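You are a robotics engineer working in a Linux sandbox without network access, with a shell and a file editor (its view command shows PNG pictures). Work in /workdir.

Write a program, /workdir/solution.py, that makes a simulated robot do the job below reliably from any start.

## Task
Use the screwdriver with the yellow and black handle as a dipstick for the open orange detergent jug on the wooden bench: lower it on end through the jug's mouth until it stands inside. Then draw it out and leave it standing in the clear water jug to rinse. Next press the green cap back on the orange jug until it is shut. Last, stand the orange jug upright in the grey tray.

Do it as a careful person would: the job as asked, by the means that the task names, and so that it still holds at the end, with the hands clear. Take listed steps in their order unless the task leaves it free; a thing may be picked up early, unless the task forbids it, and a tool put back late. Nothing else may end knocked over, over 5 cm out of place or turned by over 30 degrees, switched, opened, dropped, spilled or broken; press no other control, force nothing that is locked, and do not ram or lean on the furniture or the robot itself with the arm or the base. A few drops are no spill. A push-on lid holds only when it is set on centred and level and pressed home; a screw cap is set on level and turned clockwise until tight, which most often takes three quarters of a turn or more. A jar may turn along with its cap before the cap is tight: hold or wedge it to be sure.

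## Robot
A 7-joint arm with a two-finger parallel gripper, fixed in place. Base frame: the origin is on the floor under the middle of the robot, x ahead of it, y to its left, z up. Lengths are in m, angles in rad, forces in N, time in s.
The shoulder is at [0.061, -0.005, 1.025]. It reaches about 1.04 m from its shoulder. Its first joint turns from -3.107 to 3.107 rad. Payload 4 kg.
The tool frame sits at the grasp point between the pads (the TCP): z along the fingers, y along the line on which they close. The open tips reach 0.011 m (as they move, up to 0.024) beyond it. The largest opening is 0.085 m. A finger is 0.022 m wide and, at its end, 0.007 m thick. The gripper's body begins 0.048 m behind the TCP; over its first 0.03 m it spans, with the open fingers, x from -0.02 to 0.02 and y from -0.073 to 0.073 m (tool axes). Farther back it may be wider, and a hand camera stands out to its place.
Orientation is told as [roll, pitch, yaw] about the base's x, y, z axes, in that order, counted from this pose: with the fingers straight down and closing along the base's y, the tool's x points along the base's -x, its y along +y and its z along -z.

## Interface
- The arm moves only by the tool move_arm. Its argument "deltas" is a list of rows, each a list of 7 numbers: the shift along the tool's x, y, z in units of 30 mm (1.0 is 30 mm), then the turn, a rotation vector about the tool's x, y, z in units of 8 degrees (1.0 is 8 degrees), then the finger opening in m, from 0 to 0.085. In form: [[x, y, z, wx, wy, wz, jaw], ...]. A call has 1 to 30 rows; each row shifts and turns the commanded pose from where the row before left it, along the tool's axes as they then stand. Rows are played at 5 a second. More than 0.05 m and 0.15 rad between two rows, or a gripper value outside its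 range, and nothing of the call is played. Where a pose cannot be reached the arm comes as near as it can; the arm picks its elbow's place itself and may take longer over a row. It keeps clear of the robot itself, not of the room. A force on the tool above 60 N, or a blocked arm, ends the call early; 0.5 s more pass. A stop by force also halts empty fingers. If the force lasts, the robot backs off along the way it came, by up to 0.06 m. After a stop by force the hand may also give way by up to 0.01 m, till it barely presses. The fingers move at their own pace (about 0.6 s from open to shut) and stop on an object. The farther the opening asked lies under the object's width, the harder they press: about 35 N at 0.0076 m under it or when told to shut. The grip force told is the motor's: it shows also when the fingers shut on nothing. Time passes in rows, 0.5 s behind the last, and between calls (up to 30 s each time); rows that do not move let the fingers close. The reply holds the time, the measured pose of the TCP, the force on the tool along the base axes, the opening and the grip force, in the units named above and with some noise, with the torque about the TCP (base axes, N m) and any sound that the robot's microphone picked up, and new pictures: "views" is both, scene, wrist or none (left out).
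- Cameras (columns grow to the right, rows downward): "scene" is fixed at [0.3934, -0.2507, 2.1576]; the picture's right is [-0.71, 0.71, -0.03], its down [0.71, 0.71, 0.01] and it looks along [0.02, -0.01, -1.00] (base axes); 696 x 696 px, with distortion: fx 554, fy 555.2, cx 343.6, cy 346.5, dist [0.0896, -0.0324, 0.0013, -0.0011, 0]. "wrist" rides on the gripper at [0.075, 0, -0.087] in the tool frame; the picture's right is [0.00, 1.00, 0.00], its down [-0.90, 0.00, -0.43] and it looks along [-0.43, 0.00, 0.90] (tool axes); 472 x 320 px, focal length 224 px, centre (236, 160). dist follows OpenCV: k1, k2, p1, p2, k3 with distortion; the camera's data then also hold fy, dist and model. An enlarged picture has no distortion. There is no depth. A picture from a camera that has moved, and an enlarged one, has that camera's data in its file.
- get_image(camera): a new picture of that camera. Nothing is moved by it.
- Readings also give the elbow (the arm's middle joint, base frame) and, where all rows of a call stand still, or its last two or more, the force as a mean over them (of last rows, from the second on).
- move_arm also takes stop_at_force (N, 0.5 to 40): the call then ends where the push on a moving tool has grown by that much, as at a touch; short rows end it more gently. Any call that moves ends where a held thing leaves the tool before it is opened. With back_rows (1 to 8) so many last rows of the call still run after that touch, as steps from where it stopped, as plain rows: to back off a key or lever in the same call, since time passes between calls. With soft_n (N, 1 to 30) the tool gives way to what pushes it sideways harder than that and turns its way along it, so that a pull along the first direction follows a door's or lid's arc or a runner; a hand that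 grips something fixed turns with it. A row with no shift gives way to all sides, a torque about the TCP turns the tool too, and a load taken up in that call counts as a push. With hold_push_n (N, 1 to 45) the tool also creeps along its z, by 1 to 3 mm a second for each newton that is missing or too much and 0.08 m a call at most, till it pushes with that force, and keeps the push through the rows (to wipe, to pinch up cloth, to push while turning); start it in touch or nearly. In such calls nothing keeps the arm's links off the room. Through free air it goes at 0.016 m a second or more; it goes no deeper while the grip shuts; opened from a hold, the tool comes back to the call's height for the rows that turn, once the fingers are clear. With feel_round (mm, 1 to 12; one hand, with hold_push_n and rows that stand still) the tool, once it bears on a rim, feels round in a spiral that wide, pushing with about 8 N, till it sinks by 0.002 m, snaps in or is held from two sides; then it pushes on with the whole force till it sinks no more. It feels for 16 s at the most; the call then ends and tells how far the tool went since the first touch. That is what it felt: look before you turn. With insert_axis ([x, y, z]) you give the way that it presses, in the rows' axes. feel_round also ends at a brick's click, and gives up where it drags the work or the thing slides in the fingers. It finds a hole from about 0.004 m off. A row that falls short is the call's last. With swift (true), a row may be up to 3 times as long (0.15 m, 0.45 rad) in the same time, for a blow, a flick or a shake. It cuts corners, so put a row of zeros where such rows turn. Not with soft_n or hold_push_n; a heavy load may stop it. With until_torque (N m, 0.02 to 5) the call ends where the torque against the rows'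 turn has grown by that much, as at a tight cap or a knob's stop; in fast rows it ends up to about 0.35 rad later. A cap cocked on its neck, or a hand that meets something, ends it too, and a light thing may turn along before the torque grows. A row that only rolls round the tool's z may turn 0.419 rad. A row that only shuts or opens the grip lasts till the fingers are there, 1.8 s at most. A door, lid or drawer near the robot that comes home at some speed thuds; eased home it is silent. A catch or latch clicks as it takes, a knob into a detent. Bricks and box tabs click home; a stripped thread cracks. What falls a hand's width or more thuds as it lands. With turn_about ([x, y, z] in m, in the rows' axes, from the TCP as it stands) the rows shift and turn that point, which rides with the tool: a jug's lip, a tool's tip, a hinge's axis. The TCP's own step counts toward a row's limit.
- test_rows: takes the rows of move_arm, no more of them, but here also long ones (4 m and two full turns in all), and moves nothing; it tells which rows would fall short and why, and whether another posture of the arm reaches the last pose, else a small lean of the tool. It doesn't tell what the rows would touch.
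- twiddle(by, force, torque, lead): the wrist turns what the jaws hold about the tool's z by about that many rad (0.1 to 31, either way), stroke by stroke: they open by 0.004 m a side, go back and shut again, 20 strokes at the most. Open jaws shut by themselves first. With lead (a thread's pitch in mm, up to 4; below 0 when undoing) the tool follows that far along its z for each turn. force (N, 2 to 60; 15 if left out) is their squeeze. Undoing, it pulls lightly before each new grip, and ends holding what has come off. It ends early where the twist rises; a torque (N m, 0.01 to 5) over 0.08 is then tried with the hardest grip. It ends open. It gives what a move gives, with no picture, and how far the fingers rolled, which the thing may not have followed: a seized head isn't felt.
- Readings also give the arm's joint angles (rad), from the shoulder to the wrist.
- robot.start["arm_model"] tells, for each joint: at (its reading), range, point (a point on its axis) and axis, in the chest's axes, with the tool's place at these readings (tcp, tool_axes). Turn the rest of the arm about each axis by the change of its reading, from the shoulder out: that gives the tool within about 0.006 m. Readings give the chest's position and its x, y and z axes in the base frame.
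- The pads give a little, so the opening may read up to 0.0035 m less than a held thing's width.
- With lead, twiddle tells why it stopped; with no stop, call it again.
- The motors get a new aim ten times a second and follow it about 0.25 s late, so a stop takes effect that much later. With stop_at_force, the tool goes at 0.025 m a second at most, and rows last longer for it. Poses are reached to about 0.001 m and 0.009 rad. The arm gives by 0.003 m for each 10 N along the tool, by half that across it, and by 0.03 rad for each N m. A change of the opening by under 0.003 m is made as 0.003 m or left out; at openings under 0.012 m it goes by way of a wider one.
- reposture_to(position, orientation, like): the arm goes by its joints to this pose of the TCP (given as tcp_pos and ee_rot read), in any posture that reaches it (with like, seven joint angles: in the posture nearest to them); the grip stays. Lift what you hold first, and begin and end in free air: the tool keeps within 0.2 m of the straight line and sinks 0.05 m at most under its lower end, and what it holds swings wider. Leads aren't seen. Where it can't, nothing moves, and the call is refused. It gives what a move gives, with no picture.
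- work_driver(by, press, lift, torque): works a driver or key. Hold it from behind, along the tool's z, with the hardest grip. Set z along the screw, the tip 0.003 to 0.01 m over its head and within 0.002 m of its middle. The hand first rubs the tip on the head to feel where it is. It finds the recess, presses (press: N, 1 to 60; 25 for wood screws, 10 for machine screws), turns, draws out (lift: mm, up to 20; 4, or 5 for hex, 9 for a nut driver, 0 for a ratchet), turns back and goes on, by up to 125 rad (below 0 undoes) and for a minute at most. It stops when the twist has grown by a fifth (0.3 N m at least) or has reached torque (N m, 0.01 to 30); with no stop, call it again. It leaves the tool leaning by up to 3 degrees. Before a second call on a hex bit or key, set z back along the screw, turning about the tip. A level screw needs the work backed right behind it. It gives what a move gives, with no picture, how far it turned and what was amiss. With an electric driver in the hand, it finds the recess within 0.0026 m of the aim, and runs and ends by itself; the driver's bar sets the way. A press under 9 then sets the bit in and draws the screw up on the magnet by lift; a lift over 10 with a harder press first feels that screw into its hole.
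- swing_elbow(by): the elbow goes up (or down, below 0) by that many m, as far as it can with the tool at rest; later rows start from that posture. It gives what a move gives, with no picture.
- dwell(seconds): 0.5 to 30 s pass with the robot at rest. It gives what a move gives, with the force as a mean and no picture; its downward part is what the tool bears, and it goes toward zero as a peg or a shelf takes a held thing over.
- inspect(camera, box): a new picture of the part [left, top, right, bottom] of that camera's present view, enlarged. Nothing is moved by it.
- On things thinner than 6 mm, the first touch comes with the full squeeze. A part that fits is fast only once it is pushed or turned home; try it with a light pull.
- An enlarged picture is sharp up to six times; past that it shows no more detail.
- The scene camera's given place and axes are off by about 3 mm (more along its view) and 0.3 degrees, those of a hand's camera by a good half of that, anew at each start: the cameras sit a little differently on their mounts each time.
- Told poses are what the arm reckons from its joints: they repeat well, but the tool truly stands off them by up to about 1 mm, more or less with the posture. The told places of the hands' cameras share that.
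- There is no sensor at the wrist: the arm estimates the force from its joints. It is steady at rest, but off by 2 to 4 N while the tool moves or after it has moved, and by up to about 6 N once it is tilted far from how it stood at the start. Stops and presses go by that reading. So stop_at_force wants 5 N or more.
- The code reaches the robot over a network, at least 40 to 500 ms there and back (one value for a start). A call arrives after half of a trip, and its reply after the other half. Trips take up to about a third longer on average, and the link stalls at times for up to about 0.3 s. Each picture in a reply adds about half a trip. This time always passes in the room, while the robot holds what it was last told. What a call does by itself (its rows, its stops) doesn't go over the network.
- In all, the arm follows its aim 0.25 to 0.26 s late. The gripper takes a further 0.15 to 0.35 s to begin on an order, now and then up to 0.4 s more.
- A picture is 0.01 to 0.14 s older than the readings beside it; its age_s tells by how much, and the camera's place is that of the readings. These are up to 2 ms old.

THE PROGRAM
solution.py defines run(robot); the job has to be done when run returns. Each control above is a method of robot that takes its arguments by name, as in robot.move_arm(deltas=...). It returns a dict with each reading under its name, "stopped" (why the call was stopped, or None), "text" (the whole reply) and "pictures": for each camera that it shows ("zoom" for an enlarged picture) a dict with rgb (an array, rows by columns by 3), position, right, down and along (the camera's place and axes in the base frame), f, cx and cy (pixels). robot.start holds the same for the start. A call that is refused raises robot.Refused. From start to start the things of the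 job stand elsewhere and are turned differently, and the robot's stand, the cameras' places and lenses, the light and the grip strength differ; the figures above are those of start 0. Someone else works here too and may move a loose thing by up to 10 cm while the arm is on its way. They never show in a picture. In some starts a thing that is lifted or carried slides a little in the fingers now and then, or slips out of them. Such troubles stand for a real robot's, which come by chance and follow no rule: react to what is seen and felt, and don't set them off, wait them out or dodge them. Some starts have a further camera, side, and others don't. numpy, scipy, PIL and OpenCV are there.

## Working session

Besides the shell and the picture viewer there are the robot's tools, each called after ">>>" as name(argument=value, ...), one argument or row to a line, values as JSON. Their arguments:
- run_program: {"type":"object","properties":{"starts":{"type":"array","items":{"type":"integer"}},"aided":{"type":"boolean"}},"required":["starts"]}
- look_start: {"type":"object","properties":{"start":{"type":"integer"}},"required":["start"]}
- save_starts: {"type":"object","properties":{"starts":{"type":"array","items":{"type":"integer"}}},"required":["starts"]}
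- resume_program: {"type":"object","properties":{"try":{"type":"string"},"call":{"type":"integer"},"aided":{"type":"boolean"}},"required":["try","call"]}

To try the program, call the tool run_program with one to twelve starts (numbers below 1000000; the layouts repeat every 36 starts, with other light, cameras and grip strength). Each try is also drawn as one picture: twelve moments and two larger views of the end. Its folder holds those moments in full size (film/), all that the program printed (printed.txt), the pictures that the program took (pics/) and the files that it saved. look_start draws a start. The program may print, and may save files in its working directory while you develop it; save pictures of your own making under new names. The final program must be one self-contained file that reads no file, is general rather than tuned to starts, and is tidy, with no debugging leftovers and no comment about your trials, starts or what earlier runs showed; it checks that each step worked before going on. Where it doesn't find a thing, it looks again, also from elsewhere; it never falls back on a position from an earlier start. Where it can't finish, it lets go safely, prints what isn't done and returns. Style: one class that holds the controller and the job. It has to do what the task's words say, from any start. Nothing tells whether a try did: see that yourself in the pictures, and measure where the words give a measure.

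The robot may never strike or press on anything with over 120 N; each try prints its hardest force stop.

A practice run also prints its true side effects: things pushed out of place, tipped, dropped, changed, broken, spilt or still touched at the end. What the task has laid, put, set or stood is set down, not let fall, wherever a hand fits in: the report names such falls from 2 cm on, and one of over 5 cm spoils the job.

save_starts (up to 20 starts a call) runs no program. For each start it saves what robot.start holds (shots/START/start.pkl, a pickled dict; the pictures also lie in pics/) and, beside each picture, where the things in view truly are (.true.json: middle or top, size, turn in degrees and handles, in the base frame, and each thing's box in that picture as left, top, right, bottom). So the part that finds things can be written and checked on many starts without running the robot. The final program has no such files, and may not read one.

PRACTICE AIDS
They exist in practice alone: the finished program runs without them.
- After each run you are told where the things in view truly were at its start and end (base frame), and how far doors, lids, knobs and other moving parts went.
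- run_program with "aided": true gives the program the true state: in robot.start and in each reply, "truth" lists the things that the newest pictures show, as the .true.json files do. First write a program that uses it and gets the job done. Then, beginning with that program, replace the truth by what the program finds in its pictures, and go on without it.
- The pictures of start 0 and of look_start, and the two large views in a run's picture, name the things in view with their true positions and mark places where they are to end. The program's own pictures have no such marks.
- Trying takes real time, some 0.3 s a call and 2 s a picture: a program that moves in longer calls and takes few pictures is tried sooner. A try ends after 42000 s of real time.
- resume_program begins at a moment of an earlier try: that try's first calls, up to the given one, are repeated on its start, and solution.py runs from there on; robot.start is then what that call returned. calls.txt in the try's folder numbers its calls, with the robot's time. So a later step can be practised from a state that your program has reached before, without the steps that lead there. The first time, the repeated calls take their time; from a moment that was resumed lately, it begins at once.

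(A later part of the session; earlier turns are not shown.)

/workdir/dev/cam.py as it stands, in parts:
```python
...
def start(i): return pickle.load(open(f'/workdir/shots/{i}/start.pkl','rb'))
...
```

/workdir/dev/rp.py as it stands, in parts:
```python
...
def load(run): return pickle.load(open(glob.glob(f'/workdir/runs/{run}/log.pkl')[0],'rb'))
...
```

```bash
cd /workdir; sed -n 860,1330p dev/sol.py
```

```text
            pose = self.refine(views, BUTT, pose, SLIDE)
            jug = min(jugs, key=lambda jug: apart(jug, pose))
            if apart(jug, pose) < 0.1:
                x, y = (pose - jug)[:2]
                lean = np.arcsin((np.hypot(x, y) + TIP_OFFSET) / LENGTH)
                pose[2:] = TOP + FLOOR + LENGTH * np.cos(lean), np.arctan2(y, x), np.pi / 2 - lean
                pose = self.refine(views, BUTT, pose, SLIDE / 2)
                yield 2 * self.match(views, BUTT, pose) - 0.4, pose  # on the scale of whole fits

    def side_fits(self, views, poses):
        """The cap lying on its side at these places."""
        for x, y, *_ in poses:
            turned = [rested(CAP, np.r_[(x, y, 0) + CAP_HEIGHT / 2 * heading(a), a, np.pi / 2])
                      for a in np.arange(0, np.pi, 0.2)]
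            merit, pose = self.fit(views, CAP, self.best(views, CAP, turned))
            yield merit - 0.1, pose

    def looks_hollow(self, views, pose):
        """Whether the cap shows the dark ring of its inside."""
        view = min(views, key=lambda view: apart(view['position'], pose))
        rings = np.arange(0.016, 0.0315, 0.001)[:, None, None] * heading(np.arange(0, 6.2, 0.2))
        at = self.project(view, pose[:3] + CAP_HEIGHT * UP + rings).astype(np.float32)
        light = np.log(cv2.remap(view['rgb'], at, None, cv2.INTER_LINEAR).mean(2) + 10)
        return np.percentile(light[:3].mean(0) - light[8:].min(0), 25) > 0.14

    def search(self, views, name, raised=0):
        """Rough poses of a thing, from the patches of its colour anywhere on the bench."""
        colour, height, radius, origin = PATCH[name]
        xs, ys = np.arange(-0.04, 0.4, 0.005), np.arange(-0.52, 0.52, 0.005)
        grid = place(self.bench, block(xs, ys, [height + raised])).reshape(len(xs), len(ys), 3)
        votes = count = 0
        for view in views:
            at = self.project(view, grid).astype(np.float32)
            evidence = np.maximum(view['evidence'][..., CODE[colour]], 0)
            votes += cv2.remap(evidence, at, None, cv2.INTER_LINEAR)
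            count += cv2.remap(view['seen'], at, None, cv2.INTER_NEAREST)
        votes = cv2.GaussianBlur(votes / np.maximum(count, 1), (0, 0), radius / 0.005,
                                 borderType=cv2.BORDER_CONSTANT)
        peaks = (votes == cv2.dilate(votes, np.ones((5, 5)))) & (votes > 0.15)
        poses = []
        for x, y, _ in grid[peaks][np.argsort(-votes[peaks])[:6]]:
            pose = np.array([x, y, TOP + origin + raised, 0, np.pi / 2 if name == BUTT else 0])
            if name not in (CAP, BUTT):
                clear = self.unhidden(views, name, pose)
                for rounds in (2, 0):
                    turned = pose + np.outer(np.radians(np.arange(0, 360, 7.5)), np.eye(5)[3])
                    pose = self.best(clear, name, turned)
                    pose = self.refine(clear, name, pose, np.vstack([SLIDE, TURN]), rounds)
            poses.append(pose)
        return poses

    def fit_held(self, view):
        """Measures how the screwdriver or the cap sits in the fingers; a jug goes with its cap."""
        if not self.held:
            return
        name = CAP if CAP in self.held else DRIVER
        pose, side = carried(self.pose, self.held[name]), tool_axes(self.pose)[:, 1]
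        sight = (pose[:3] - view['position']) / np.linalg.norm(pose[:3] - view['position'])
        shifts = 0.002 * np.c_[[side, np.cross(sight, side), 2 * sight], np.zeros((3, 2))]
        if name == CAP:
            pose = self.refine([view], CAP, pose, shifts, 5)
            pitch = np.r_[0.002 * heading(pose[3]), 0, 0.05]
            tipped = self.refine([view], CAP, pose, np.vstack([shifts, pitch]), 5)
            if abs(tipped[4] - pose[4]) > 0.08:  # less can't be told from none
                pose = tipped
        else:
            pose = self.best([view], BUTT, pose + np.outer(np.arange(-12, 13), shifts[1]))
            for _ in range(2):
                pose = self.aim_at_collar(view, self.refine([view], BUTT, pose, shifts, 5))
        if self.match([view], BUTT if name == DRIVER else CAP, pose, PATCH[name][0]) < 0.1:
            raise RuntimeError(f'the {name} is not seen in the fingers')
        hold = hold_on(self.pose, pose)
        if JUG in self.held:
            self.held[JUG][:3] += (hold - self.held[CAP])[:3]
        self.held[name] = hold

    def aim_at_collar(self, view, butt):
        """Tilts the held screwdriver about its butt till its yellow collar is where it is seen."""
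        label, box = self.render(view, BUTT, butt)
        evidence = np.maximum(view['evidence'], -0.2) * (np.arange(len(COLOURS)) == CODE['yellow'])
        evidence[box][cv2.dilate(label, np.ones((9, 9))) > 0] = 0
        views = [dict(view, evidence=evidence)]
        side, pitch = np.r_[tool_axes(self.pose)[:, 1], 0, 0], np.eye(5)[4]
        pose = self.best(views, DRIVER, butt + np.outer(np.arange(-0.7, 0.7, 0.01), pitch))
        pose = self.refine(views, DRIVER, pose, np.array([0.002 * side, 0.02 * pitch]), 3)
        if self.score(views, DRIVER, pose) < 60:
            return butt
        self.skew = (pose - butt) @ side / COLLAR
        return np.r_[butt[:4], pose[4]]

    def is_below(self, view, jug):
        """Whether the jug shows through the gap between the fingers."""
        views = self.unhidden([view], jug, self.things[jug])
        return self.match(views, jug, self.things[jug], PATCH[jug][0]) > SURE_MATCH[jug]

    # ---- Pictures ----

    def shoot(self):
        picture = self.play([[0] * 6 + [self.jaw]], views='wrist')['pictures']['wrist']
        self.rebase()
        self.check_grip()
        return dict(picture, position=picture['position'] + tool_axes(self.pose) @ self.mount,
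                    opening=self.reading['grip_width'],
                    held={name: carried(self.pose, hold) for name, hold in self.held.items()})

    def look(self):
        return self.prepare(self.shoot())

    @staticmethod
    def chroma(rgb):
        log = np.log(cv2.GaussianBlur(rgb.astype(np.float32), (0, 0), 0.7) + 4)
        return log[..., :2] - log[..., 1:]

    def prepare(self, shot):
        """Adds to a picture the evidence for each colour, from -1 to 1, and where it counts."""
        rgb = shot['rgb']
        a, b = np.moveaxis(self.chroma(rgb) - self.wood, 2, 0)
        glare = rgb[..., 0] > 243
        redder = (a - 0.17 * b + 0.045 + 0.06 * glare) / 0.05
        pale, tint = -0.6 * a - 0.8 * b, 0.8 * a - 0.6 * b
        neutral = np.minimum((0.17 - np.abs(tint)) / 0.05, (0.62 - pale) / 0.08)
        light = cv2.GaussianBlur(rgb.mean(2), (0, 0), 0.7)
        wood = np.maximum(0.085 - np.hypot(a, b), 0) / 0.03
        orange = np.minimum((0.3 * a + b - 0.16) / 0.1, (a + 0.15) / 0.05)
        label = np.minimum(np.minimum((pale - 0.2) / 0.1, neutral), 0)  # neither for nor against
        tests = dict(
            none=[0 * a], blank=[0 * a], orange=[np.maximum(orange, label)],
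            yellow=[(b - a - 0.17) / 0.1, -redder, (b + 0.1) / 0.1, (a + 0.3) / 0.08 + 3 * glare],
            black=[(pale - 0.15) / 0.1, neutral, (120 - light) / 20],
            steel=[(pale - 0.15) / 0.1, neutral],
            green=[(-tint - 0.13) / 0.08, (pale - 0.2) / 0.15],
            blue=[(pale - 0.55) / 0.15, (tint + 0.2) / 0.08], water=[(pale - 0.12) / 0.08, neutral],
            grey=[(pale - 0.2) / 0.12, neutral], wood=[wood], other=[-wood])
        evidence = np.dstack([np.min(tests[colour], 0) for colour in COLOURS])
        seen = np.ones(a.shape, np.uint8)
        seen[305:, 172:300] = 0
        wide, narrow = FINGER_OUTLINE
        finger = wide + (narrow - wide) * (OPEN - shot['opening']) / 0.052
        for outline in (finger, finger * (-1, 1) + (472, 0)):
            cv2.fillPoly(seen, [outline.astype(np.int32)], 0)
        seen = cv2.erode(seen, np.ones((5, 5)))
        return dict(shot, seen=seen,
                    evidence=np.clip(evidence, -1, 1).astype(np.float32) * seen[..., None])

    def unhidden(self, views, name, pose):
        """The views without what is hidden by things that are held or stand taller."""
        def top(name, pose):
            return place(pose, np.array(BULK[name])[:, :3])[:, 2].max()

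        height, result = top(name, pose), []
        taller = {other: at for other, at in self.resting().items() if top(other, at) > height}
        for view in views:
            cover = np.zeros_like(view['seen'])
            for other, at in {**taller, **view['held']}.items():
                if other != name:
                    label, box = self.render(view, other, at)
                    cover[box] |= label
            free = cv2.dilate(cover, np.ones((11, 11))) == 0
            result.append(dict(view, seen=view['seen'] * free,
                               evidence=view['evidence'] * free[..., None]))
        return result

    @staticmethod
    def project(view, points):
        axes = np.array([view['right'], view['down'], view['along']])
        ray = (points - view['position']) @ axes.T
        return (ray[..., :2] / np.maximum(ray[..., 2:], 0.02) * view['f']
                + (view['cx'] - 0.5, view['cy'] - 0.5))

    def render(self, view, name, pose):
        """A thing's colour codes, drawn into the box of the picture that holds it."""
        axes = thing_axes(pose).T
        parts = [(colour, pose[:3] + points @ axes) for colour, points in PARTS[name]]
        parts.sort(key=lambda part: (part[0] != 'water',
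                                     -np.linalg.norm(part[1].mean(0) - view['position'])))
        hulls = [cv2.convexHull(self.project(view, points).astype(np.float32))[:, 0]
                 for _, points in parts]
        corners, size = np.vstack(hulls), np.array(view['seen'].shape[::-1])
        low = np.clip(corners.min(0) - 8, 0, size - 1).astype(int)
        high = np.clip(corners.max(0) + 9, low + 1, size).astype(int)
        label = np.zeros((high - low)[::-1], np.uint8)
        for (colour, _), hull in zip(parts, hulls):
            out = hull - hull.mean(0)  # drawing adds half a pixel all round
            hull = hull - 0.5 * out / np.maximum(np.hypot(*out.T), 0.5)[:, None]
            sixteenths = ((hull - low) * 16).round().astype(np.int32)
            cv2.fillConvexPoly(label, sixteenths, CODE[colour], cv2.LINE_8, 4)
        return label, np.s_[low[1]:high[1], low[0]:high[0]]

    def score(self, views, name, pose):
        total = 0
        for view in views:
            label, box = self.render(view, name, pose)
            evidence = np.take_along_axis(view['evidence'][box], label[..., None], 2)[..., 0]
            total += (evidence * WEIGHTS[label]).sum()
        return total

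    def best(self, views, name, poses):
        return max(poses, key=lambda pose: self.score(views, name, pose))

    def refine(self, views, name, pose, steps, rounds=6):
        best = self.score(views, name, pose)
        for size in 0.5 ** np.arange(rounds):
            for _ in range(8):
                before = best
                for step in np.vstack([steps, -steps]) * size:
                    score = self.score(views, name, pose + step)
                    if score > best:
                        best, pose = score, pose + step
                if best == before:
                    break
        return pose

    def match(self, views, name, pose, only=None):
        """How well each colour of a thing is borne out, and ends at its outline: 1 at best."""
        hits, areas = np.zeros((2, len(COLOURS)))
        halo_colour, halo_weight = HALO[name]
        spill, ring = 0, 1
        for view in views:
            label, box = self.render(view, name, pose)
            evidence, seen = view['evidence'][box], view['seen'][box]
            own = np.take_along_axis(evidence, label[..., None], 2)
            hits += np.bincount(label.ravel(), own.ravel(), len(hits))
            areas += np.bincount(label.ravel(), seen.ravel(), len(hits))
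            halo = ((cv2.dilate(label, np.ones((15, 15))) > 0)
                    & (cv2.dilate(label, np.ones((5, 5))) == 0) & (seen > 0))
            spill += np.maximum(evidence[..., CODE[halo_colour]][halo], 0).sum()
            ring += halo.sum()
        shares = (hits - 10) / (areas + 10)
        if only:
            return shares[CODE[only]]
        plain = [CODE[colour] for colour in dict(PARTS[name]) if colour not in ('blank', 'steel')]
        shaft = hits[CODE['steel']] / (areas[CODE['steel']] + 20)
        return shares[plain].mean() + 0.2 * shaft - halo_weight * spill / ring

    def share_seen(self, views, name, pose):
        points = place(pose, np.vstack([points for _, points in PARTS[name]]))
        return max(cv2.remap(view['seen'], self.project(view, points[None]).astype(np.float32),
                             None, cv2.INTER_NEAREST).mean() for view in views)

    # ---- Planning ----

    def on_bench(self, points):
        return (points - self.bench[:3]) @ thing_axes(self.bench)

    def hazard(self, poses):
        """How bad it would be to lose the load there: near an edge, high up or over the tray."""
        if not self.held:
            return np.zeros(poses.shape[:-1])
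        load = poses[..., :3] + tool_axes(poses) @ self.load_balls(self.held)[:, :3].mean(0)
        inward, aside, height = np.moveaxis(self.on_bench(load), -1, 0)
        fall = np.abs(height - 0.11 * (JUG in self.held))
        edge = np.maximum(np.min([inward, 0.36 - inward, 0.52 - np.abs(aside)], 0), 0)
        over_tray = apart(load, self.things[TRAY]) < 0.11
        return np.exp(-edge / (0.01 + 0.25 * fall)) + fall + 0.4 * over_tray

    def burden(self, a, b):
        """The length of the way between two poses, counted longer for its hazard."""
        return span(a, b) * (1 + 12 * self.hazard(np.linspace(a, b, 7)).mean(0))

    def load_balls(self, held):
        balls = [np.zeros((0, 4))]
        for name, hold in held.items():
            tool = np.array([0, 0, 0, 0, -hold[4]])
            bulk = np.array(BULK[name])
            centres = place(carried(tool, hold), bulk[:, :3]) @ tool_axes(tool)
            balls.append(np.c_[centres, bulk[:, 3]])
        return np.vstack(balls)

    def clearance(self, poses, skip=(), low=False, held=None):
        """The room round the arm and its load at each pose; below zero where it can't be taken.

        Things in skip are left out; with low, the fingers and the load may be at the bench.
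        """
        axes, half = tool_axes(poses), self.reading['grip_width'] / 2
        finger = [(half + 0.002, 0.008, 0.011), (half + 0.004, -0.012, 0.012),
                  (0.028 + 0.6 * half, -0.035, 0.02), (0.04 + 0.3 * half, -0.065, 0.02)]
        working = np.vstack([[(0, side * y, z, r) for side in (-1, 1) for y, z, r in finger],
                             self.load_balls(self.held if held is None else held)])
        balls = np.vstack([working, HAND_BALLS])
        wrist, elbow, reach = self.arm_at(poses)
        centres = np.concatenate([poses[:, None, :3] + balls[:, :3] @ axes.swapaxes(1, 2),
                                  np.linspace(elbow, wrist, 4, endpoint=False, axis=1)], 1)
        local = self.on_bench(centres)[:, :, None]
        outside = np.maximum(FURNITURE[:, 0::2] - local, local - FURNITURE[:, 1::2])
        gaps = np.linalg.norm(np.maximum(outside, 0), axis=-1) + np.minimum(outside.max(-1), 0)
        gaps[:, :len(working), :3] += 0.1 * low
        gaps = gaps.min(-1)
        obstacles = [np.array(self.bumps)] if self.bumps else []
        for name, pose in self.resting().items():
            if name not in skip:
                bulk = np.array(BULK[name])
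                obstacles.append(np.c_[place(pose, bulk[:, :3]), bulk[:, 3] - self.leeway])
        for bulk in obstacles:
            away = centres[:, :, None] - bulk[:, :3]
            away[..., 2] = np.maximum(away[..., 2], 0)
            gaps = np.minimum(gaps, (np.linalg.norm(away, axis=-1) - bulk[:, 3]).min(-1))
        gaps = (gaps - np.r_[balls[:, 3], [0.06] * 4]).min(1)
        return np.minimum(gaps, reach + np.where(reach < 0, -0.05, 0.03))

    @staticmethod
    def arm_at(poses):
        """The wrist, the elbow at its highest, and the margin to the arm's limits."""
        fingers = tool_axes(poses)[..., 2]
        wrist = poses[:, :3] - HAND * fingers
        length = np.linalg.norm(wrist - SHOULDER, axis=1, keepdims=True)
        along = (wrist - SHOULDER) / length
        across = UP - along * along[:, 2:]
        across /= np.linalg.norm(across, axis=1, keepdims=True)
        out = (UPPER_ARM ** 2 - FOREARM ** 2 + length ** 2) / (2 * length)
        out = np.clip(out, -UPPER_ARM, UPPER_ARM)
        elbow = SHOULDER + out * along + np.sqrt(UPPER_ARM ** 2 - out ** 2) * across
        bend = np.arccos(np.clip(((wrist - elbow) * fingers).sum(1) / FOREARM, -1, 1))
        twist = np.abs(poses[:, 3] - bearing(wrist))
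        return wrist, elbow, np.min([0.725 - length[:, 0], length[:, 0] - 0.26, 0.2 * (1.98 - bend),
                                     0.2 * (2.8 - twist), apart(wrist, SHOULDER) - 0.12], 0)

    def sweep(self, path, skip=(), low=True):
        poses = [np.linspace(a, b, int(span(a, b) / 0.012) + 2) for a, b in zip(path, path[1:])]
        return self.clearance(np.vstack(poses or path), skip, low)

    def choose(self, paths, costs, skip=(), low=False):
        """The best of these paths, by their cost and the room along them."""
        best, best_cost = None, np.inf
        for i in np.argsort(costs):
            if costs[i] > best_cost:
                break
            cost = costs[i] + crowding(self.sweep(paths[i], skip, low).min())
            if cost < best_cost:
                best, best_cost = paths[i], cost
        if best is None:
            raise RuntimeError('no pose of the arm has room')
        return best

    def route(self, goal, skip=()):
        """A way to the goal: straight, or where ways that grow from both its ends meet."""
        start = self.pose
        ends = self.clearance(np.array([start, goal]), skip) - 0.004

        def is_free(a, b):  # less than the margin will do near an end that has less
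            poses = np.linspace(a, b, int(span(a, b) / 0.012) + 2)
            needed = np.minimum(ends[0] + 0.05 * span(start, poses),
                                ends[1] + 0.05 * span(goal, poses))
            return (self.clearance(poses, skip) >= np.minimum(needed, MARGIN)).all()

        def shortened(way):
            for i, j in itertools.combinations(range(len(way)), 2):
                part = np.array(way[i:j + 1])
                limit = 1.1 * self.burden(part[:-1], part[1:]).sum()
                if j > i + 1 and self.burden(way[i], way[j]) < limit and is_free(way[i], way[j]):
                    return shortened(way[:i + 1] + way[j:])
            return way

        if not self.held and is_free(start, goal):
            return [goal]
        trees = [[start]], [[goal]]
        for via in self.detours(goal, skip):
            joined = []
            for tree in trees:
                nearest = sorted(tree[1:], key=lambda way: span(way[-1], via))[:2]
                way = next((way for way in tree[:1] + nearest if is_free(way[-1], via)), None)
                if way:
                    tree.append(way + [via])
                    joined.append(way)
            if len(joined) == 2:
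                return shortened(joined[0] + [via] + joined[1][::-1])[1:]
        raise RuntimeError('no clear way for the arm')

    def detours(self, goal, skip):
        """Free poses to pass through, roughly the best first."""
        start, count = self.pose, 2000
        spread = [0.08, 0.08, 0.12 * (JUG not in self.held), 0.3, 0.3 * (not self.level)]
        noise = self.random.normal(0, spread, (count, 5)) * self.random.uniform(0, 1.5, (count, 1))
        vias = start + (goal - start) * self.random.uniform(size=(count, 5)) + noise
        vias = np.vstack([start, vias[self.clearance(vias, skip) >= MARGIN]])
        vias = vias[np.argsort(self.burden(start[None], vias) + self.burden(vias, goal[None]))]
        lifts = [end + height * RISE for height in (0.05, 0.1, 0.16, 0.24) for end in (start, goal)]
        return [*vias[:100], start, *lifts, *vias[100::2]]

    # ---- Moving ----

    def play(self, rows, views='none', **options):
        return self.note(self.robot.move_arm(deltas=rows, views=views, **options))

    def note(self, reading):
        """Keeps a reply. The cap is heard to snap as it shuts, and to pop as it opens."""
        self.reading = reading
        for sound in re.findall(r'snap|pop', ' '.join(re.findall(r'heard:.*', reading['text']))):
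            self.shut = sound == 'snap'
        return reading

    def rebase(self):
        """Takes the measured pose as the one that the next rows start from."""
        self.axes = Rotation.from_euler('xyz', self.reading['ee_rot']).as_matrix() * (-1, 1, -1)
        turn = wrap(np.arctan2(self.axes[0, 1], -self.axes[1, 1]) - self.pose[3])
        tilt = np.arctan2(self.axes[2, 0], -self.axes[2, 2])
        self.pose = np.r_[self.reading['tcp_pos'], self.pose[3] + turn, tilt]

    def move(self, *goals, step=0.03, **options):
        """Goes straight through these poses. Returns False where a wanted touch ends the move."""
        path = []
        for a, b in zip((self.pose,) + goals, goals):
            rows = max(np.linalg.norm((b - a)[:3]) / step, np.hypot(*(b - a)[3:]) / (3.7 * step), 1)
            path += list(np.linspace(a, b, int(np.ceil(rows)) + 1)[1:])
        for first in range(0, len(path), 30):
            rows = []
            for pose in path[first:first + 30]:
                shift = (pose - self.pose)[:3] @ self.axes / 0.03
                turn = Rotation.from_matrix(self.axes.T @ tool_axes(pose)).as_rotvec()
                rows.append(np.r_[shift, turn / np.radians(8), self.jaw].tolist())
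                self.pose, self.axes = pose, tool_axes(pose)
            stopped = self.play(rows, **options)['stopped']
            if stopped:
                self.rebase()
            self.check_grip()
            if stopped and 'as much as was asked' not in stopped:
                raise RuntimeError(f'the arm was {stopped}')
            if stopped:
                return False
        return True

    def feel(self, goal, force, step=0.005):
        return self.move(goal, step=step, stop_at_force=force)

    def lower(self, goal, force=8):
        if not self.feel(goal, force):
            raise RuntimeError('the hand met something on its way')

    def settle(self, goal):
        """Goes to a pose and makes up for what the arm falls short of it."""
        self.move(goal, step=0.012)
        self.play([[0] * 6 + [self.jaw]])
        self.rebase()
        self.move(goal)

    def travel(self, goal, skip=()):
        step = 0.012 if JUG in self.held else 0.02 if self.held else 0.03
        self.move(*self.route(goal, skip), step=step)
        self.keep_elbow_up()
        if np.linalg.norm(self.reading['tcp_pos'] - goal[:3]) > 0.003:
            self.settle(goal)

    def keep_elbow_up(self):
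        """Raises the elbow and, where there is room, takes the twist out of the upper arm."""
        wrist, elbow, _ = self.arm_at(self.pose[None])
        sag = elbow[0, 2] - self.reading['elbow'][2]
        if sag > 0.008:
            self.note(self.robot.swing_elbow(by=float(min(sag + 0.01, 0.4))))
        _, lean, twist, *rest = self.reading['joint angles']
        if abs(twist) > 1.3 and abs(lean) < 0.35 and self.clearance(self.pose[None]) > 0.09:
            with contextlib.suppress(self.robot.Refused):
                self.note(self.robot.reposture_to(position=self.reading['tcp_pos'],
                                                  orientation=self.reading['ee_rot'],
                                                  like=[float(bearing(wrist[0])), 0, 0, *rest]))
                self.rebase()

    def grip(self, opening):
        self.jaw = opening
        return self.play([[0] * 6 + [opening]])['grip_width']


def run(robot):
    DetergentJob(robot).run()
```

```bash
cd /workdir; ls runs | tail -8; cat dev/dbg.py; cat dev/x9.py; cat dev/x9.json; head -c 6000 runs/042_start203/log.txt
```

```text
old09_start10
old09_start11
old09_start12
old09_start13
old09_start14
old09_start7
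old09_start8
old09_start9
"""logging wrapper: prints what the controller believes against the truth (if given); never feeds the truth back"""
import sys,pickle,traceback,numpy as np,sol
from sol import *
np.set_printoptions(precision=3,suppress=True,linewidth=250)
NAMES={JUG:('detergent jug',.0228),WATER:('water jug',.022),CAP:('detergent jug cap',0),TRAY:('odds and ends tray',0),DRIVER:('flat screwdriver',.104)}
def tpose(o,n):
    c=np.array(o['centre']); a=np.radians(o['yaw'])
    if n==DRIVER:
        d=np.array(o['handles'][0])-c; d/=np.linalg.norm(d); return np.r_[c+d*.104,np.arctan2(d[1],d[0]),np.arcsin(d[2])]
    return np.r_[(c-NAMES[n][1]*heading(a))[:2],c[2]-o['size'][2]/2,a,np.radians(o['tilt'])]
def mm(x): return (np.array(x)*1000).round().astype(int)
class Dbg(DetergentJob):
    def __init__(s,robot):
        s.log=[]; s.T={}; s.f=open('log.txt','w'); s.calls=0; super().__init__(robot)
    def say(s,*a): print('%.0f'%s.reading['time_s'],*a,file=s.f,flush=True)
    def stack(s): return '/'.join(f.name for f in traceback.extract_stack() if f.filename.endswith('sol.py') and f.name not in('run','look','shoot','observe','move','feel','look_at'))
    def play(s,rows,views='none',**k):
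        r=super().play(rows,views,**k); s.calls+=1
        h=[l for l in r['text'].splitlines() if l.startswith('heard')]
        if h: s.say('HEARD',h,s.stack())
        if r['stopped'] and 'as much as' not in r['stopped']: s.say('STOP',r['stopped'])
        if r.get('truth'): s.T={n:tpose(o,n) for o in r['truth'] for n in NAMES if NAMES[n][0]==o['name']}
        return r
    def move(s,*g,**k):
        ok=super().move(*g,**k); r=s.reading
        s.say(' mv',s.stack(),g[-1],len(g),'err',mm(r['tcp_pos']-g[-1][:3]),r['ft_force'],r['grip_width'],'' if ok else 'TOUCH'); return ok
    def keep_elbow_up(s):
        sag=s.arm_at(s.pose[None])[1][0,2]-s.reading['elbow'][2]; q=s.reading['joint angles']; super().keep_elbow_up()
        if sag>.06 or abs(q[2])>1.3: s.say('ELBOW sag %.2f q3 %.1f > %.1f'%(sag,q[2],s.reading['joint angles'][2]),s.reading['stopped'] or '')
    def grip(s,o):
        w=super().grip(o); s.say(' grip',o,w,s.reading['grasp_force']); return w
    def shoot(s):
        p=super().shoot(); s.log.append(dict(tag=s.stack(),shot=p,T=dict(s.T),reading={k:v for k,v in s.reading.items() if k not in('pictures','truth')},
            state=pickle.loads(pickle.dumps({k:getattr(s,k) for k in('pose','things','held','bench','wood','mount')})))); s.say('PIC',len(s.log)-1,s.stack()); return p
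    def locate(s,views,n,*a,**k):
        old=s.things.get(n); ok=super().locate(views,n,*a,**k); p=s.things.get(n)
        s.say('  loc',n,ok,p,'moved',None if old is None else mm((p-old)[:3]),*(('err',mm((p-s.T[n])[:3]),round(np.degrees(wrap(p[3]-s.T[n][3])))) if n in s.T and ok else ()))
        return ok
    def fit_held(s,v):
        super().fit_held(v)
        if len(s.held)==1:
            (n,h),=s.held.items(); p=carried(s.pose,h); e=()
            if n in s.T: t=s.T[n]; e=('err',mm((p-t)[:3]))+(('tip',mm(place(p,(-LENGTH,0,0))+s.skew*LENGTH*tool_axes(s.pose)[:,1]-place(t,(-LENGTH,0,0)))) if n==DRIVER else ('true tilt',round(np.degrees(t[4]))))
            s.say('  held',n,mm(h[:3]),'%.1f %.1f'%(np.degrees(h[4]),np.degrees(p[4])),*e)
    def is_below(s,v,jug):
        s.say('  below',jug,'%.2f'%s.match(s.unhidden([v],jug,s.things[jug]),jug,s.things[jug],PATCH[jug][0])); return super().is_below(v,jug)
    def get_clear(s):
        s.say('CLEAR',[t for _,t in s.steps_left()]); super().get_clear()
def run(robot,cls=Dbg):
    J=cls(robot); import builtins; sol.print=lambda *a:(builtins.print('%.0f'%J.reading['time_s'],*a),J.say('TROUBLE',*a))
    try: J.run()
    except Exception: traceback.print_exc(file=J.f); print(traceback.format_exc()[-400:])
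    finally: J.f.close(); pickle.dump(J.log,open('log.pkl','wb'))
"""resume with empty hands; the dip counts as done, and the rinse where the screwdriver stands in the water"""
from dbg import *
import dbg
class X(Dbg):
    def run(s):
        s.dipped=s.rinsing=True
        s.survey(); super().run()
def run(robot): dbg.run(robot,X)
["dipped"]
291  mv survey/travel [ 0.495 -0.114  1.267 -0.785  0.52 ] 1 err [-1  0  1] [2.6, 1.1, 0.4] 0.0853 
291 PIC 0 survey
295  mv survey/travel [ 0.305 -0.305  1.267 -0.785  0.52 ] 1 err [ 0 -1  0] [4.5, 0.6, 1.3] 0.0853 
306 ELBOW sag 0.07 q3 -2.3 > 0.8 
306 PIC 1 survey
309  mv survey/travel [ 0.114 -0.495  1.267 -0.785  0.52 ] 1 err [ 1  0 -1] [3.5, -0.1, 0.0] 0.0853 
310 ELBOW sag 0.17 q3 0.7 > 0.7 
311 PIC 2 survey
311   loc orange jug True [ 0.538 -0.433  0.88   0.74   0.   ] moved None err [-1  2  1] -2
311   loc tray True [ 0.692 -0.105  0.88   1.301  0.   ] moved None err [3 0 0] 1
311   loc water jug True [ 0.115 -0.638  0.88   1.014  0.   ] moved None err [ 0 -3  0] 1
311   loc cap True [ 0.509 -0.317  0.916  3.334  1.571] moved None
311   loc screwdriver True [ 0.09  -0.685  1.086 -2.037  1.272] moved None err [1 1 0] 1
311 CLEAR ['pressing the cap shut', 'standing the orange jug in the tray']
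315  grip 0.085 0.0853 0.1
319  mv survey/travel [ 0.498 -0.108  1.267 -0.788  0.52 ] 1 err [0 0 1] [0.7, 0.2, 0.8] 0.0853 
325 ELBOW sag 0.01 q3 1.6 > 0.0 
326 PIC 3 survey
328  mv survey/travel [ 0.307 -0.299  1.267 -0.788  0.52 ] 1 err [0 0 0] [3.2, 0.4, 0.4] 0.0853 
330 PIC 4 survey
332  mv survey/travel [ 0.115 -0.489  1.267 -0.788  0.52 ] 1 err [0 0 0] [3.7, -0.1, -0.2] 0.0853 
333 ELBOW sag 0.16 q3 0.8 > 0.8 
334 PIC 5 survey
334   loc orange jug True [ 0.539 -0.433  0.88   0.725  0.   ] moved [0 0 0] err [0 2 1] -2
334   loc tray True [ 0.692 -0.105  0.88   1.301  0.   ] moved [0 0 0] err [3 0 0] 1
334   loc water jug True [ 0.116 -0.639  0.88   1.029  0.   ] moved [ 1 -2  0] err [ 1 -5  0] 2
334   loc cap True [ 0.509 -0.318  0.916  3.379  1.571] moved [ 0 -1  0]
334   loc screwdriver True [ 0.091 -0.684  1.086 -2.096  1.276] moved [0 2 0] err [2 2 1] -2
341  mv shut_jug/take_cap/pick_up/look_down_at/travel [ 0.503 -0.297  1.065 -0.59   0.45 ] 1 err [ 1 -3 -1] [1.3, -0.2, 1.2] 0.0853 
344 ELBOW sag 0.14 q3 1.3 > 2.4 
345 PIC 6 shut_jug/take_cap/pick_up/look_down_at
345   loc cap True [ 0.507 -0.317  0.916  3.379  1.571] moved [-2  1  0] err [-19  -2  19] 92
346  grip 0.085 0.0853 0.0
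346 TROUBLE Trouble: no pose of the arm has room
346 CLEAR ['pressing the cap shut', 'standing the orange jug in the tray']
347  grip 0.085 0.0853 0.1
349  mv survey/travel [ 0.498 -0.108  1.267 -0.788  0.52 ] 1 err [0 0 0] [2.9, 0.1, 0.6] 0.0853 
355 ELBOW sag 0.00 q3 1.8 > 0.1 
356 PIC 7 survey
358  mv survey/travel [ 0.307 -0.299  1.267 -0.788  0.52 ] 1 err [ 0  0 -1] [2.2, 1.5, 1.3] 0.0853 
360 PIC 8 survey
362  mv survey/travel [ 0.115 -0.489  1.267 -0.788  0.52 ] 1 err [ 1 -1  1] [2.0, 0.5, 0.0] 0.0853 
363 ELBOW sag 0.16 q3 0.7 > 0.7 
364 PIC 9 survey
364   loc orange jug True [ 0.538 -0.434  0.88   0.755  0.   ] moved [0 0 0] err [0 1 1] -1
364   loc tray True [ 0.691 -0.105  0.88   1.29   0.   ] moved [-1  0  0] err [2 0 0] 0
364   loc water jug True [ 0.114 -0.639  0.88   1.021  0.   ] moved [-1  0  0] err [-1 -4  0] 2
364   loc cap True [ 0.509 -0.318  0.916  3.356  1.571] moved [2 0 0]
364   loc screwdriver True [ 0.091 -0.685  1.086 -2.058  1.279] moved [ 1 -1  0] err [2 2 1] 0
371  mv shut_jug/take_cap/pick_up/look_down_at/travel [ 0.503 -0.297  1.065 -0.591  0.45 ] 1 err [-1  1  0] [2.1, 1.0, 1.0] 0.0853 
374 ELBOW sag 0.15 q3 1.3 > 2.3 
375 PIC 10 shut_jug/take_cap/pick_up/look_down_at
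375   loc cap True [ 0.508 -0.317  0.916  3.356  1.571] moved [-2  1  0] err [-18  -2  19] 90
376  grip 0.085 0.0853 0.1
382  mv shut_jug/take_cap/pick_up/approach/travel [ 0.531 -0.312  0.976  0.215  0.   ] 1 err [-5  3 11] [1.1, 0.3, 0.9] 0.0853 
382 ELBOW sag 0.23 q3 1.1 > 1.1 
383  mv shut_jug/take_cap/pick_up/approach/travel/settle [ 0.531 -0.312  0.976  0.215  0.   ] 1 err [-5  3 11] [1.1, 0.5, 1.0] 0.0853 
385  mv shut_jug/take_cap/pick_up/approach/travel/settle [ 0.531 -0.312  0.976  0.215  0.   ] 1 err [-4  4 10] [1.8, 0.9, 0.8] 0.0853 
385 PIC 11 shut_jug/take_cap/pick_up/approach
385   loc cap True [ 0.51  -0.317  0.916  3.39   1.571] moved [2 0 0] err [-16  -2  19] 92
387  mv shut_jug/take_cap/pick_up [ 0.533 -0.312  0.916  0.215  0.   ] 1 err [-6  6 54] [1.4, 0.3, 0.1] 0.0853 
389  grip 0 0.0 12.2
391  grip 0.085 0.085 0.1
391 TROUBLE Trouble: the fingers missed the cap
391 CLEAR ['pressing the cap shut', 'standing the orange jug in the tray']
393  mv get_clear [ 0.527 -0.306  1.005  0.124  0.047] 1 err [ -1   2 -19] [2.0, 0.7, 0.4] 0.085 
393  grip 0.085 0.085 0.0
396  mv survey/travel [ 0.498 -0.108  1.267 -0.788  0.52 ] 1 err [ -2   2 -19] [2.7, -1.1, 0.2] 0.085 
404  mv survey/travel/settle [ 0.498 -0.108  1.267 -0.788  0.52 ] 1 err [0 0 0] [1.9, 0.4, 0.5] 0.085 
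406  mv survey/travel/settle [ 0.498 -0.108  1.267 -0.788  0.52 ] 1 err [0 0 0] [1.1, 0.2, 0.8] 0.085 
407 PIC 12 survey
409  mv survey/travel [ 0.307 -0.299  1.267 -0.788  0.52 ] 1 err [ 0 -1  0] [3.0, 0.5, 1.6] 0.085 
411 PIC 13 survey
413  mv survey/travel [ 0.115 -0.489  1.267 -0.788  0.52 ] 1 err [ 1 -2 -1] [2.7, 1.1, 0.1] 0.085 
414 ELBOW sag 0.16 q3 0.7 > 0.7 
415 PIC 14 survey
415   loc orange jug True [ 0.538 -0.433  0.88   0.759  0.   ] moved [0 1 0] err [0 2 1] -1
415   loc tray True [ 0.692 -0.106  0.88   1.301  0.   ] moved [ 1 -1  0] err [ 3 -1  0] 1
415   loc water jug True [ 0.114 -0.638  0.88   1.003  0.   ] moved [0 1 0] err [-1 -4  0] 0
415   loc cap True [ 0.508 -0.309  0.916  3.39   1.571] moved [-2  8  0]
415   loc screwdriver True [ 0.091 -0.684  1.086 -2.037  1.275] moved [ 1 -1  0] err [2 2 1] 1
422  mv shut_jug/take_cap/pick_up/look_down_at/travel [ 0.501 -0.289  1.065 -0.579  0.45 ] 1 err [0 2 1] [1.8, 2.1, 0.2] 0.085 
425 ELBOW sag 0.14 q3 1.3 > 2.3 
426 PIC 15 shut_jug/take_cap/pick_up/look_down_at
426   loc cap True [ 0.506 -0.308  0.916  3.338  1.571] moved [-2  1  0] err [-18  -2  19] 91
427  grip 0.085 0.085 0.1
433  mv shut_jug/take_cap/pick_up/approach/travel [ 0.529 -0.304  0.976  0.196  0.   ] 1 err [-3  2  7] [1.7, -0.3, 0.0] 0.085 
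434 ELBOW sag 0.23 q3 1.1 > 1.1 
435  mv shut_jug/take_cap/pi
```

```bash
cd /workdir; ls runs/042_start203; cat > /tmp/q.py <<'E'
import pickle,sys,numpy as np
sys.path.insert(0,'/workdir/dev')
L=pickle.load(open('runs/042_start203/log.pkl','rb'))
for i in (5,6,9,10,11,12,15,16):
    r=L[i]['reading']; print(i,L[i]['tag'],r['joint angles'],r['elbow'],r['tcp_pos'],r['ee_rot'])
print(L[11]['reading']['text'])
S=pickle.load(open('shots/0/start.pkl','rb'))
print(S['arm_model'])
E
timeout 60 python /tmp/q.py; grep -n "" runs/042_start203/calls.txt | sed -n 130,200p | cut -c1-220
```

```text
calls.txt
film
film.png
log.pkl
log.txt
pics
printed.txt
solution.py
5 survey [0.916, -0.927, 0.752, 1.061, -1.918, -1.988, 3.065] [-0.138, -0.269, 1.2809] [0.1149, -0.4888, 1.2678] [0.0, 0.517, 2.356]
6 shut_jug/take_cap/pick_up/look_down_at [1.911, -0.293, 2.372, 1.646, -2.833, -0.846, 2.923] [0.114, -0.1049, 1.4289] [0.5041, -0.2995, 1.0641] [0.0, 0.45, 2.548]
9 survey [0.932, -0.934, 0.733, 1.056, -1.894, -2.005, 3.058] [-0.1341, -0.2742, 1.2782] [0.116, -0.4898, 1.268] [0.0, 0.517, 2.353]
10 shut_jug/take_cap/pick_up/look_down_at [1.836, -0.307, 2.26, 1.655, -2.773, -0.859, 2.871] [0.1081, -0.114, 1.4271] [0.5025, -0.2965, 1.0647] [0.002, 0.45, 2.552]
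11 shut_jug/take_cap/pick_up/approach [2.025, -1.335, 1.079, 1.236, -1.642, -2.047, 3.06] [0.2469, -0.363, 1.129] [0.5271, -0.3077, 0.9858] [0.004, 0.06, -3.026]
12 survey [0.082, 0.068, 0.091, 1.21, -2.787, -1.489, 2.398] [0.089, -0.003, 1.4451] [0.4978, -0.1078, 1.2675] [0.001, 0.518, 2.353]
15 shut_jug/take_cap/pick_up/look_down_at [1.827, -0.283, 2.255, 1.677, -2.801, -0.845, 2.896] [0.104, -0.105, 1.4301] [0.5006, -0.2868, 1.0664] [0.002, 0.456, 2.569]
16 shut_jug/take_cap/pick_up/approach [2.037, -1.33, 1.1, 1.232, -1.662, -2.053, 3.058] [0.2507, -0.3601, 1.1311] [0.5258, -0.3009, 0.982] [-0.003, 0.035, -3.016]
time_s: 385.3
tcp_pos: [0.5271, -0.3077, 0.9858]
ee_rot: [0.004, 0.06, -3.026]
ft_force: [1.8, 1.0, 0.8]
mean force: [1.88, 0.94, 0.83]
moment: [-0.02, 0.24, -0.02]
grip_width: 0.0853
grasp_force: 0.1
joint angles: [2.025, -1.335, 1.079, 1.236, -1.642, -2.047, 3.06]
elbow: [0.2469, -0.363, 1.129]
joints allow a turn about the tool's z of: [6.283, 0.0]
chest position: [-0.0, -0.0, 1.0247]
chest axes: [[1.0, 0.0, 0.0], [0.0, 1.0, 0.0], [0.0, 0.0, 1.0]]
{'at': [0.20403, 0.03857, 0.50999, 1.21091, -0.01868, 1.89578, -2.84209], 'range': [[-3.05433, 3.05433], [-2.19911, 2.19911], [-3.05433, 3.05433], [0.03491, 2.53073], [-3.05433, 3.05433], [-2.04204, 2.04204], [-3.05433, 3.05433]], 'point': [[0.06, 0.0, -0.1284], [0.0611, -0.0053, 0.0], [0.0703, -0.0099, 0.2102], [0.0802, -0.0021, 0.4203], [0.2707, -0.0543, 0.487], [0.3667, -0.0837, 0.5209], [0.3668, -0.0838, 0.3535]], 'axis': [[0.0, 0.0, 1.0], [-0.2025, 0.9793, 0.0], [-0.0377, -0.0078, -0.9993], [0.3009, 0.9535, -0.0188], [-0.9052, 0.2794, -0.3204], [0.2953, 0.9554, -0.0012], [-0.0007, 0.0015, 1.0]], 'slides': [False, False, False, False, False, False, False], 'tcp': [0.367, -0.084, 0.2114], 'tool_axes': [[-1.0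, 0.0002, -0.0007], [0.0002, 1.0, -0.0015], [0.0007, -0.0015, -1.0]]}
130:130 284.8 s move_arm
131:131 287.9 s move_arm
132:132 290.6 s move_arm
133:133 291.3 s move_arm
134:134 294.7 s move_arm
135:135 296.7 s swing_elbow
136:136 305.7 s reposture_to
137:137 306.4 s move_arm
138:138 309.2 s move_arm
139:139 310.0 s swing_elbow
140:140 310.8 s move_arm
141:141 314.8 s move_arm
142:142 319.3 s move_arm
143:143 325.0 s reposture_to
144:144 325.7 s move_arm
145:145 328.1 s move_arm
146:146 328.9 s swing_elbow
147:147 329.7 s move_arm
148:148 332.3 s move_arm
149:149 333.2 s swing_elbow
150:150 333.9 s move_arm
151:151 341.3 s move_arm
152:152 344.2 s swing_elbow
153:153 345.0 s move_arm
154:154 345.9 s move_arm
155:155 346.7 s move_arm
156:156 349.2 s move_arm
157:157 354.9 s reposture_to
158:158 355.7 s move_arm
159:159 358.3 s move_arm
160:160 359.1 s swing_elbow
161:161 359.9 s move_arm
162:162 362.4 s move_arm
163:163 363.2 s swing_elbow
164:164 364.0 s move_arm
165:165 371.2 s move_arm
166:166 374.0 s swing_elbow
167:167 374.8 s move_arm
168:168 375.7 s move_arm
169:169 381.5 s move_arm
170:170 382.4 s swing_elbow
171:171 383.1 s move_arm
172:172 383.8 s move_arm
173:173 384.6 s move_arm
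174:174 385.3 s move_arm
175:175 386.8 s move_arm
176:176 389.2 s move_arm
177:177 391.4 s move_arm
178:178 392.7 s move_arm
179:179 393.4 s move_arm
180:180 396.4 s move_arm
181:181 398.1 s swing_elbow
182:182 403.5 s reposture_to
183:183 404.5 s move_arm
184:184 405.2 s move_arm
185:185 405.9 s move_arm
186:186 406.7 s move_arm
187:187 409.3 s move_arm
188:188 410.1 s swing_elbow
189:189 410.9 s move_arm
190:190 413.4 s move_arm
191:191 414.2 s swing_elbow
192:192 414.9 s move_arm
193:193 422.5 s move_arm
194:194 425.3 s swing_elbow
195:195 426.1 s move_arm
196:196 427.0 s move_arm
197:197 433.0 s move_arm
198:198 433.8 s swing_elbow
199:199 434.6 s move_arm
200:200 435.3 s move_arm
```

```bash
cd /workdir; cat > /tmp/q.py <<'E'
import pickle,sys,numpy as np,glob,re
sys.path.insert(0,'/workdir/dev')
for d in sorted(glob.glob('runs/02[2-9]_*')+glob.glob('runs/0[34]*_*')):
    try: L=pickle.load(open(d+'/log.pkl','rb'))
    except Exception as e: continue
    Q=np.array([l['reading']['joint angles'] for l in L if 'joint angles' in l['reading']])
    if not len(Q): continue
    fl=np.where(Q[:,5]<0)[0]
    print(d[5:],len(Q),'flip',len(fl),(L[fl[0]]['tag'],fl[0]) if len(fl) else '','|q5|max %.1f |q7|max %.1f q6 %.1f..%.1f |q3| %.1f'%(abs(Q[:,4]).max(),abs(Q[:,6]).max(),Q[:,5].min(),Q[:,5].max(),abs(Q[:,2]).max()))
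E
timeout 500 python /tmp/q.py
```

```text
022_start34 31 flip 0  |q5|max 1.2 |q7|max 2.2 q6 0.3..1.7 |q3| 0.8
022_start48 31 flip 0  |q5|max 1.2 |q7|max 2.4 q6 0.7..1.9 |q3| 0.8
022_start49 31 flip 0  |q5|max 1.1 |q7|max 1.7 q6 0.3..1.9 |q3| 0.8
022_start50 31 flip 0  |q5|max 1.2 |q7|max 1.9 q6 0.7..1.8 |q3| 0.9
022_start51 29 flip 0  |q5|max 1.2 |q7|max 1.9 q6 0.6..1.8 |q3| 1.2
022_start52 39 flip 0  |q5|max 1.5 |q7|max 1.8 q6 0.3..1.8 |q3| 0.8
022_start53 29 flip 0  |q5|max 1.2 |q7|max 1.7 q6 0.6..1.8 |q3| 0.8
022_start54 33 flip 0  |q5|max 1.1 |q7|max 1.9 q6 0.2..1.8 |q3| 0.8
022_start55 33 flip 0  |q5|max 0.9 |q7|max 1.9 q6 0.4..1.7 |q3| 0.8
022_start56 37 flip 0  |q5|max 1.2 |q7|max 2.1 q6 0.2..1.9 |q3| 0.8
025_start65 29 flip 0  |q5|max 1.0 |q7|max 1.5 q6 0.4..1.8 |q3| 0.9
026_start65 31 flip 0  |q5|max 0.9 |q7|max 1.9 q6 0.6..1.8 |q3| 0.8
027_start75 35 flip 0  |q5|max 0.9 |q7|max 1.5 q6 0.6..1.8 |q3| 0.9
027_start76 33 flip 0  |q5|max 1.2 |q7|max 1.8 q6 0.3..1.8 |q3| 0.8
027_start77 36 flip 0  |q5|max 1.1 |q7|max 1.8 q6 0.6..1.9 |q3| 0.8
027_start78 31 flip 0  |q5|max 1.2 |q7|max 1.8 q6 0.5..1.8 |q3| 0.9
027_start79 33 flip 0  |q5|max 1.1 |q7|max 1.7 q6 0.6..1.7 |q3| 0.6
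027_start80 31 flip 0  |q5|max 1.1 |q7|max 2.1 q6 0.7..2.0 |q3| 0.8
027_start81 32 flip 0  |q5|max 1.2 |q7|max 1.9 q6 0.3..1.8 |q3| 1.0
027_start82 31 flip 0  |q5|max 1.2 |q7|max 1.8 q6 0.4..1.9 |q3| 0.9
027_start83 30 flip 0  |q5|max 1.1 |q7|max 2.4 q6 0.3..1.8 |q3| 1.1
027_start84 31 flip 0  |q5|max 1.2 |q7|max 2.3 q6 0.7..1.9 |q3| 0.8
027_start85 42 flip 0  |q5|max 1.2 |q7|max 1.7 q6 0.3..1.9 |q3| 1.0
027_start86 31 flip 0  |q5|max 1.2 |q7|max 2.0 q6 0.4..1.9 |q3| 1.1
028_start82 33 flip 0  |q5|max 1.2 |q7|max 2.3 q6 0.3..1.8 |q3| 1.0
028_start86 33 flip 0  |q5|max 1.2 |q7|max 1.9 q6 0.3..1.8 |q3| 1.1
032_start108 11 flip 0  |q5|max 0.7 |q7|max 1.0 q6 0.8..1.7 |q3| 0.9
033_start101 17 flip 0  |q5|max 0.5 |q7|max 0.9 q6 0.8..1.6 |q3| 0.9
034_start76 40 flip 0  |q5|max 1.2 |q7|max 2.2 q6 0.3..1.9 |q3| 0.7
034_start77 75 flip 0  |q5|max 1.1 |q7|max 1.8 q6 0.6..1.9 |q3| 0.9
034_start78 38 flip 0  |q5|max 1.2 |q7|max 2.5 q6 0.5..1.8 |q3| 0.9
034_start79 34 flip 0  |q5|max 1.0 |q7|max 2.1 q6 0.6..1.7 |q3| 0.7
036_start117 31 flip 0  |q5|max 0.9 |q7|max 1.9 q6 0.3..1.8 |q3| 0.8
037_start200 37 flip 0  |q5|max 1.2 |q7|max 1.8 q6 0.7..1.9 |q3| 1.5
037_start201 42 flip 16 ('survey', np.int64(26)) |q5|max 2.9 |q7|max 3.1 q6 -2.1..1.9 |q3| 2.9
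037_start202 76 flip 0  |q5|max 1.1 |q7|max 2.4 q6 0.4..1.9 |q3| 0.9
037_start203 51 flip 27 ('rinse/stand_driver_in/take_driver', np.int64(24)) |q5|max 3.1 |q7|max 3.1 q6 -2.0..1.8 |q3| 2.4
037_start204 47 flip 0  |q5|max 1.0 |q7|max 2.1 q6 0.4..1.9 |q3| 0.9
037_start205 66 flip 0  |q5|max 1.7 |q7|max 2.4 q6 0.4..1.8 |q3| 0.8
037_start206 81 flip 0  |q5|max 1.4 |q7|max 2.2 q6 0.5..1.8 |q3| 1.4
037_start207 66 flip 0  |q5|max 1.7 |q7|max 2.3 q6 0.1..1.9 |q3| 0.9
037_start208 56 flip 0  |q5|max 1.1 |q7|max 1.7 q6 0.8..1.8 |q3| 1.0
037_start209 53 flip 0  |q5|max 3.1 |q7|max 3.1 q6 0.5..1.9 |q3| 1.2
038_start200 23 flip 0  |q5|max 0.7 |q7|max 1.7 q6 1.3..1.8 |q3| 1.2
039_start204 29 flip 0  |q5|max 0.7 |q7|max 1.1 q6 0.4..1.9 |q3| 0.8
040_start209 28 flip 0  |q5|max 1.3 |q7|max 2.1 q6 0.7..1.7 |q3| 0.8
041_start200 42 flip 0  |q5|max 1.0 |q7|max 1.7 q6 0.2..1.8 |q3| 1.1
042_start203 34 flip 34 ('survey', np.int64(0)) |q5|max 3.1 |q7|max 3.1 q6 -2.1..-0.8 |q3| 2.4
```

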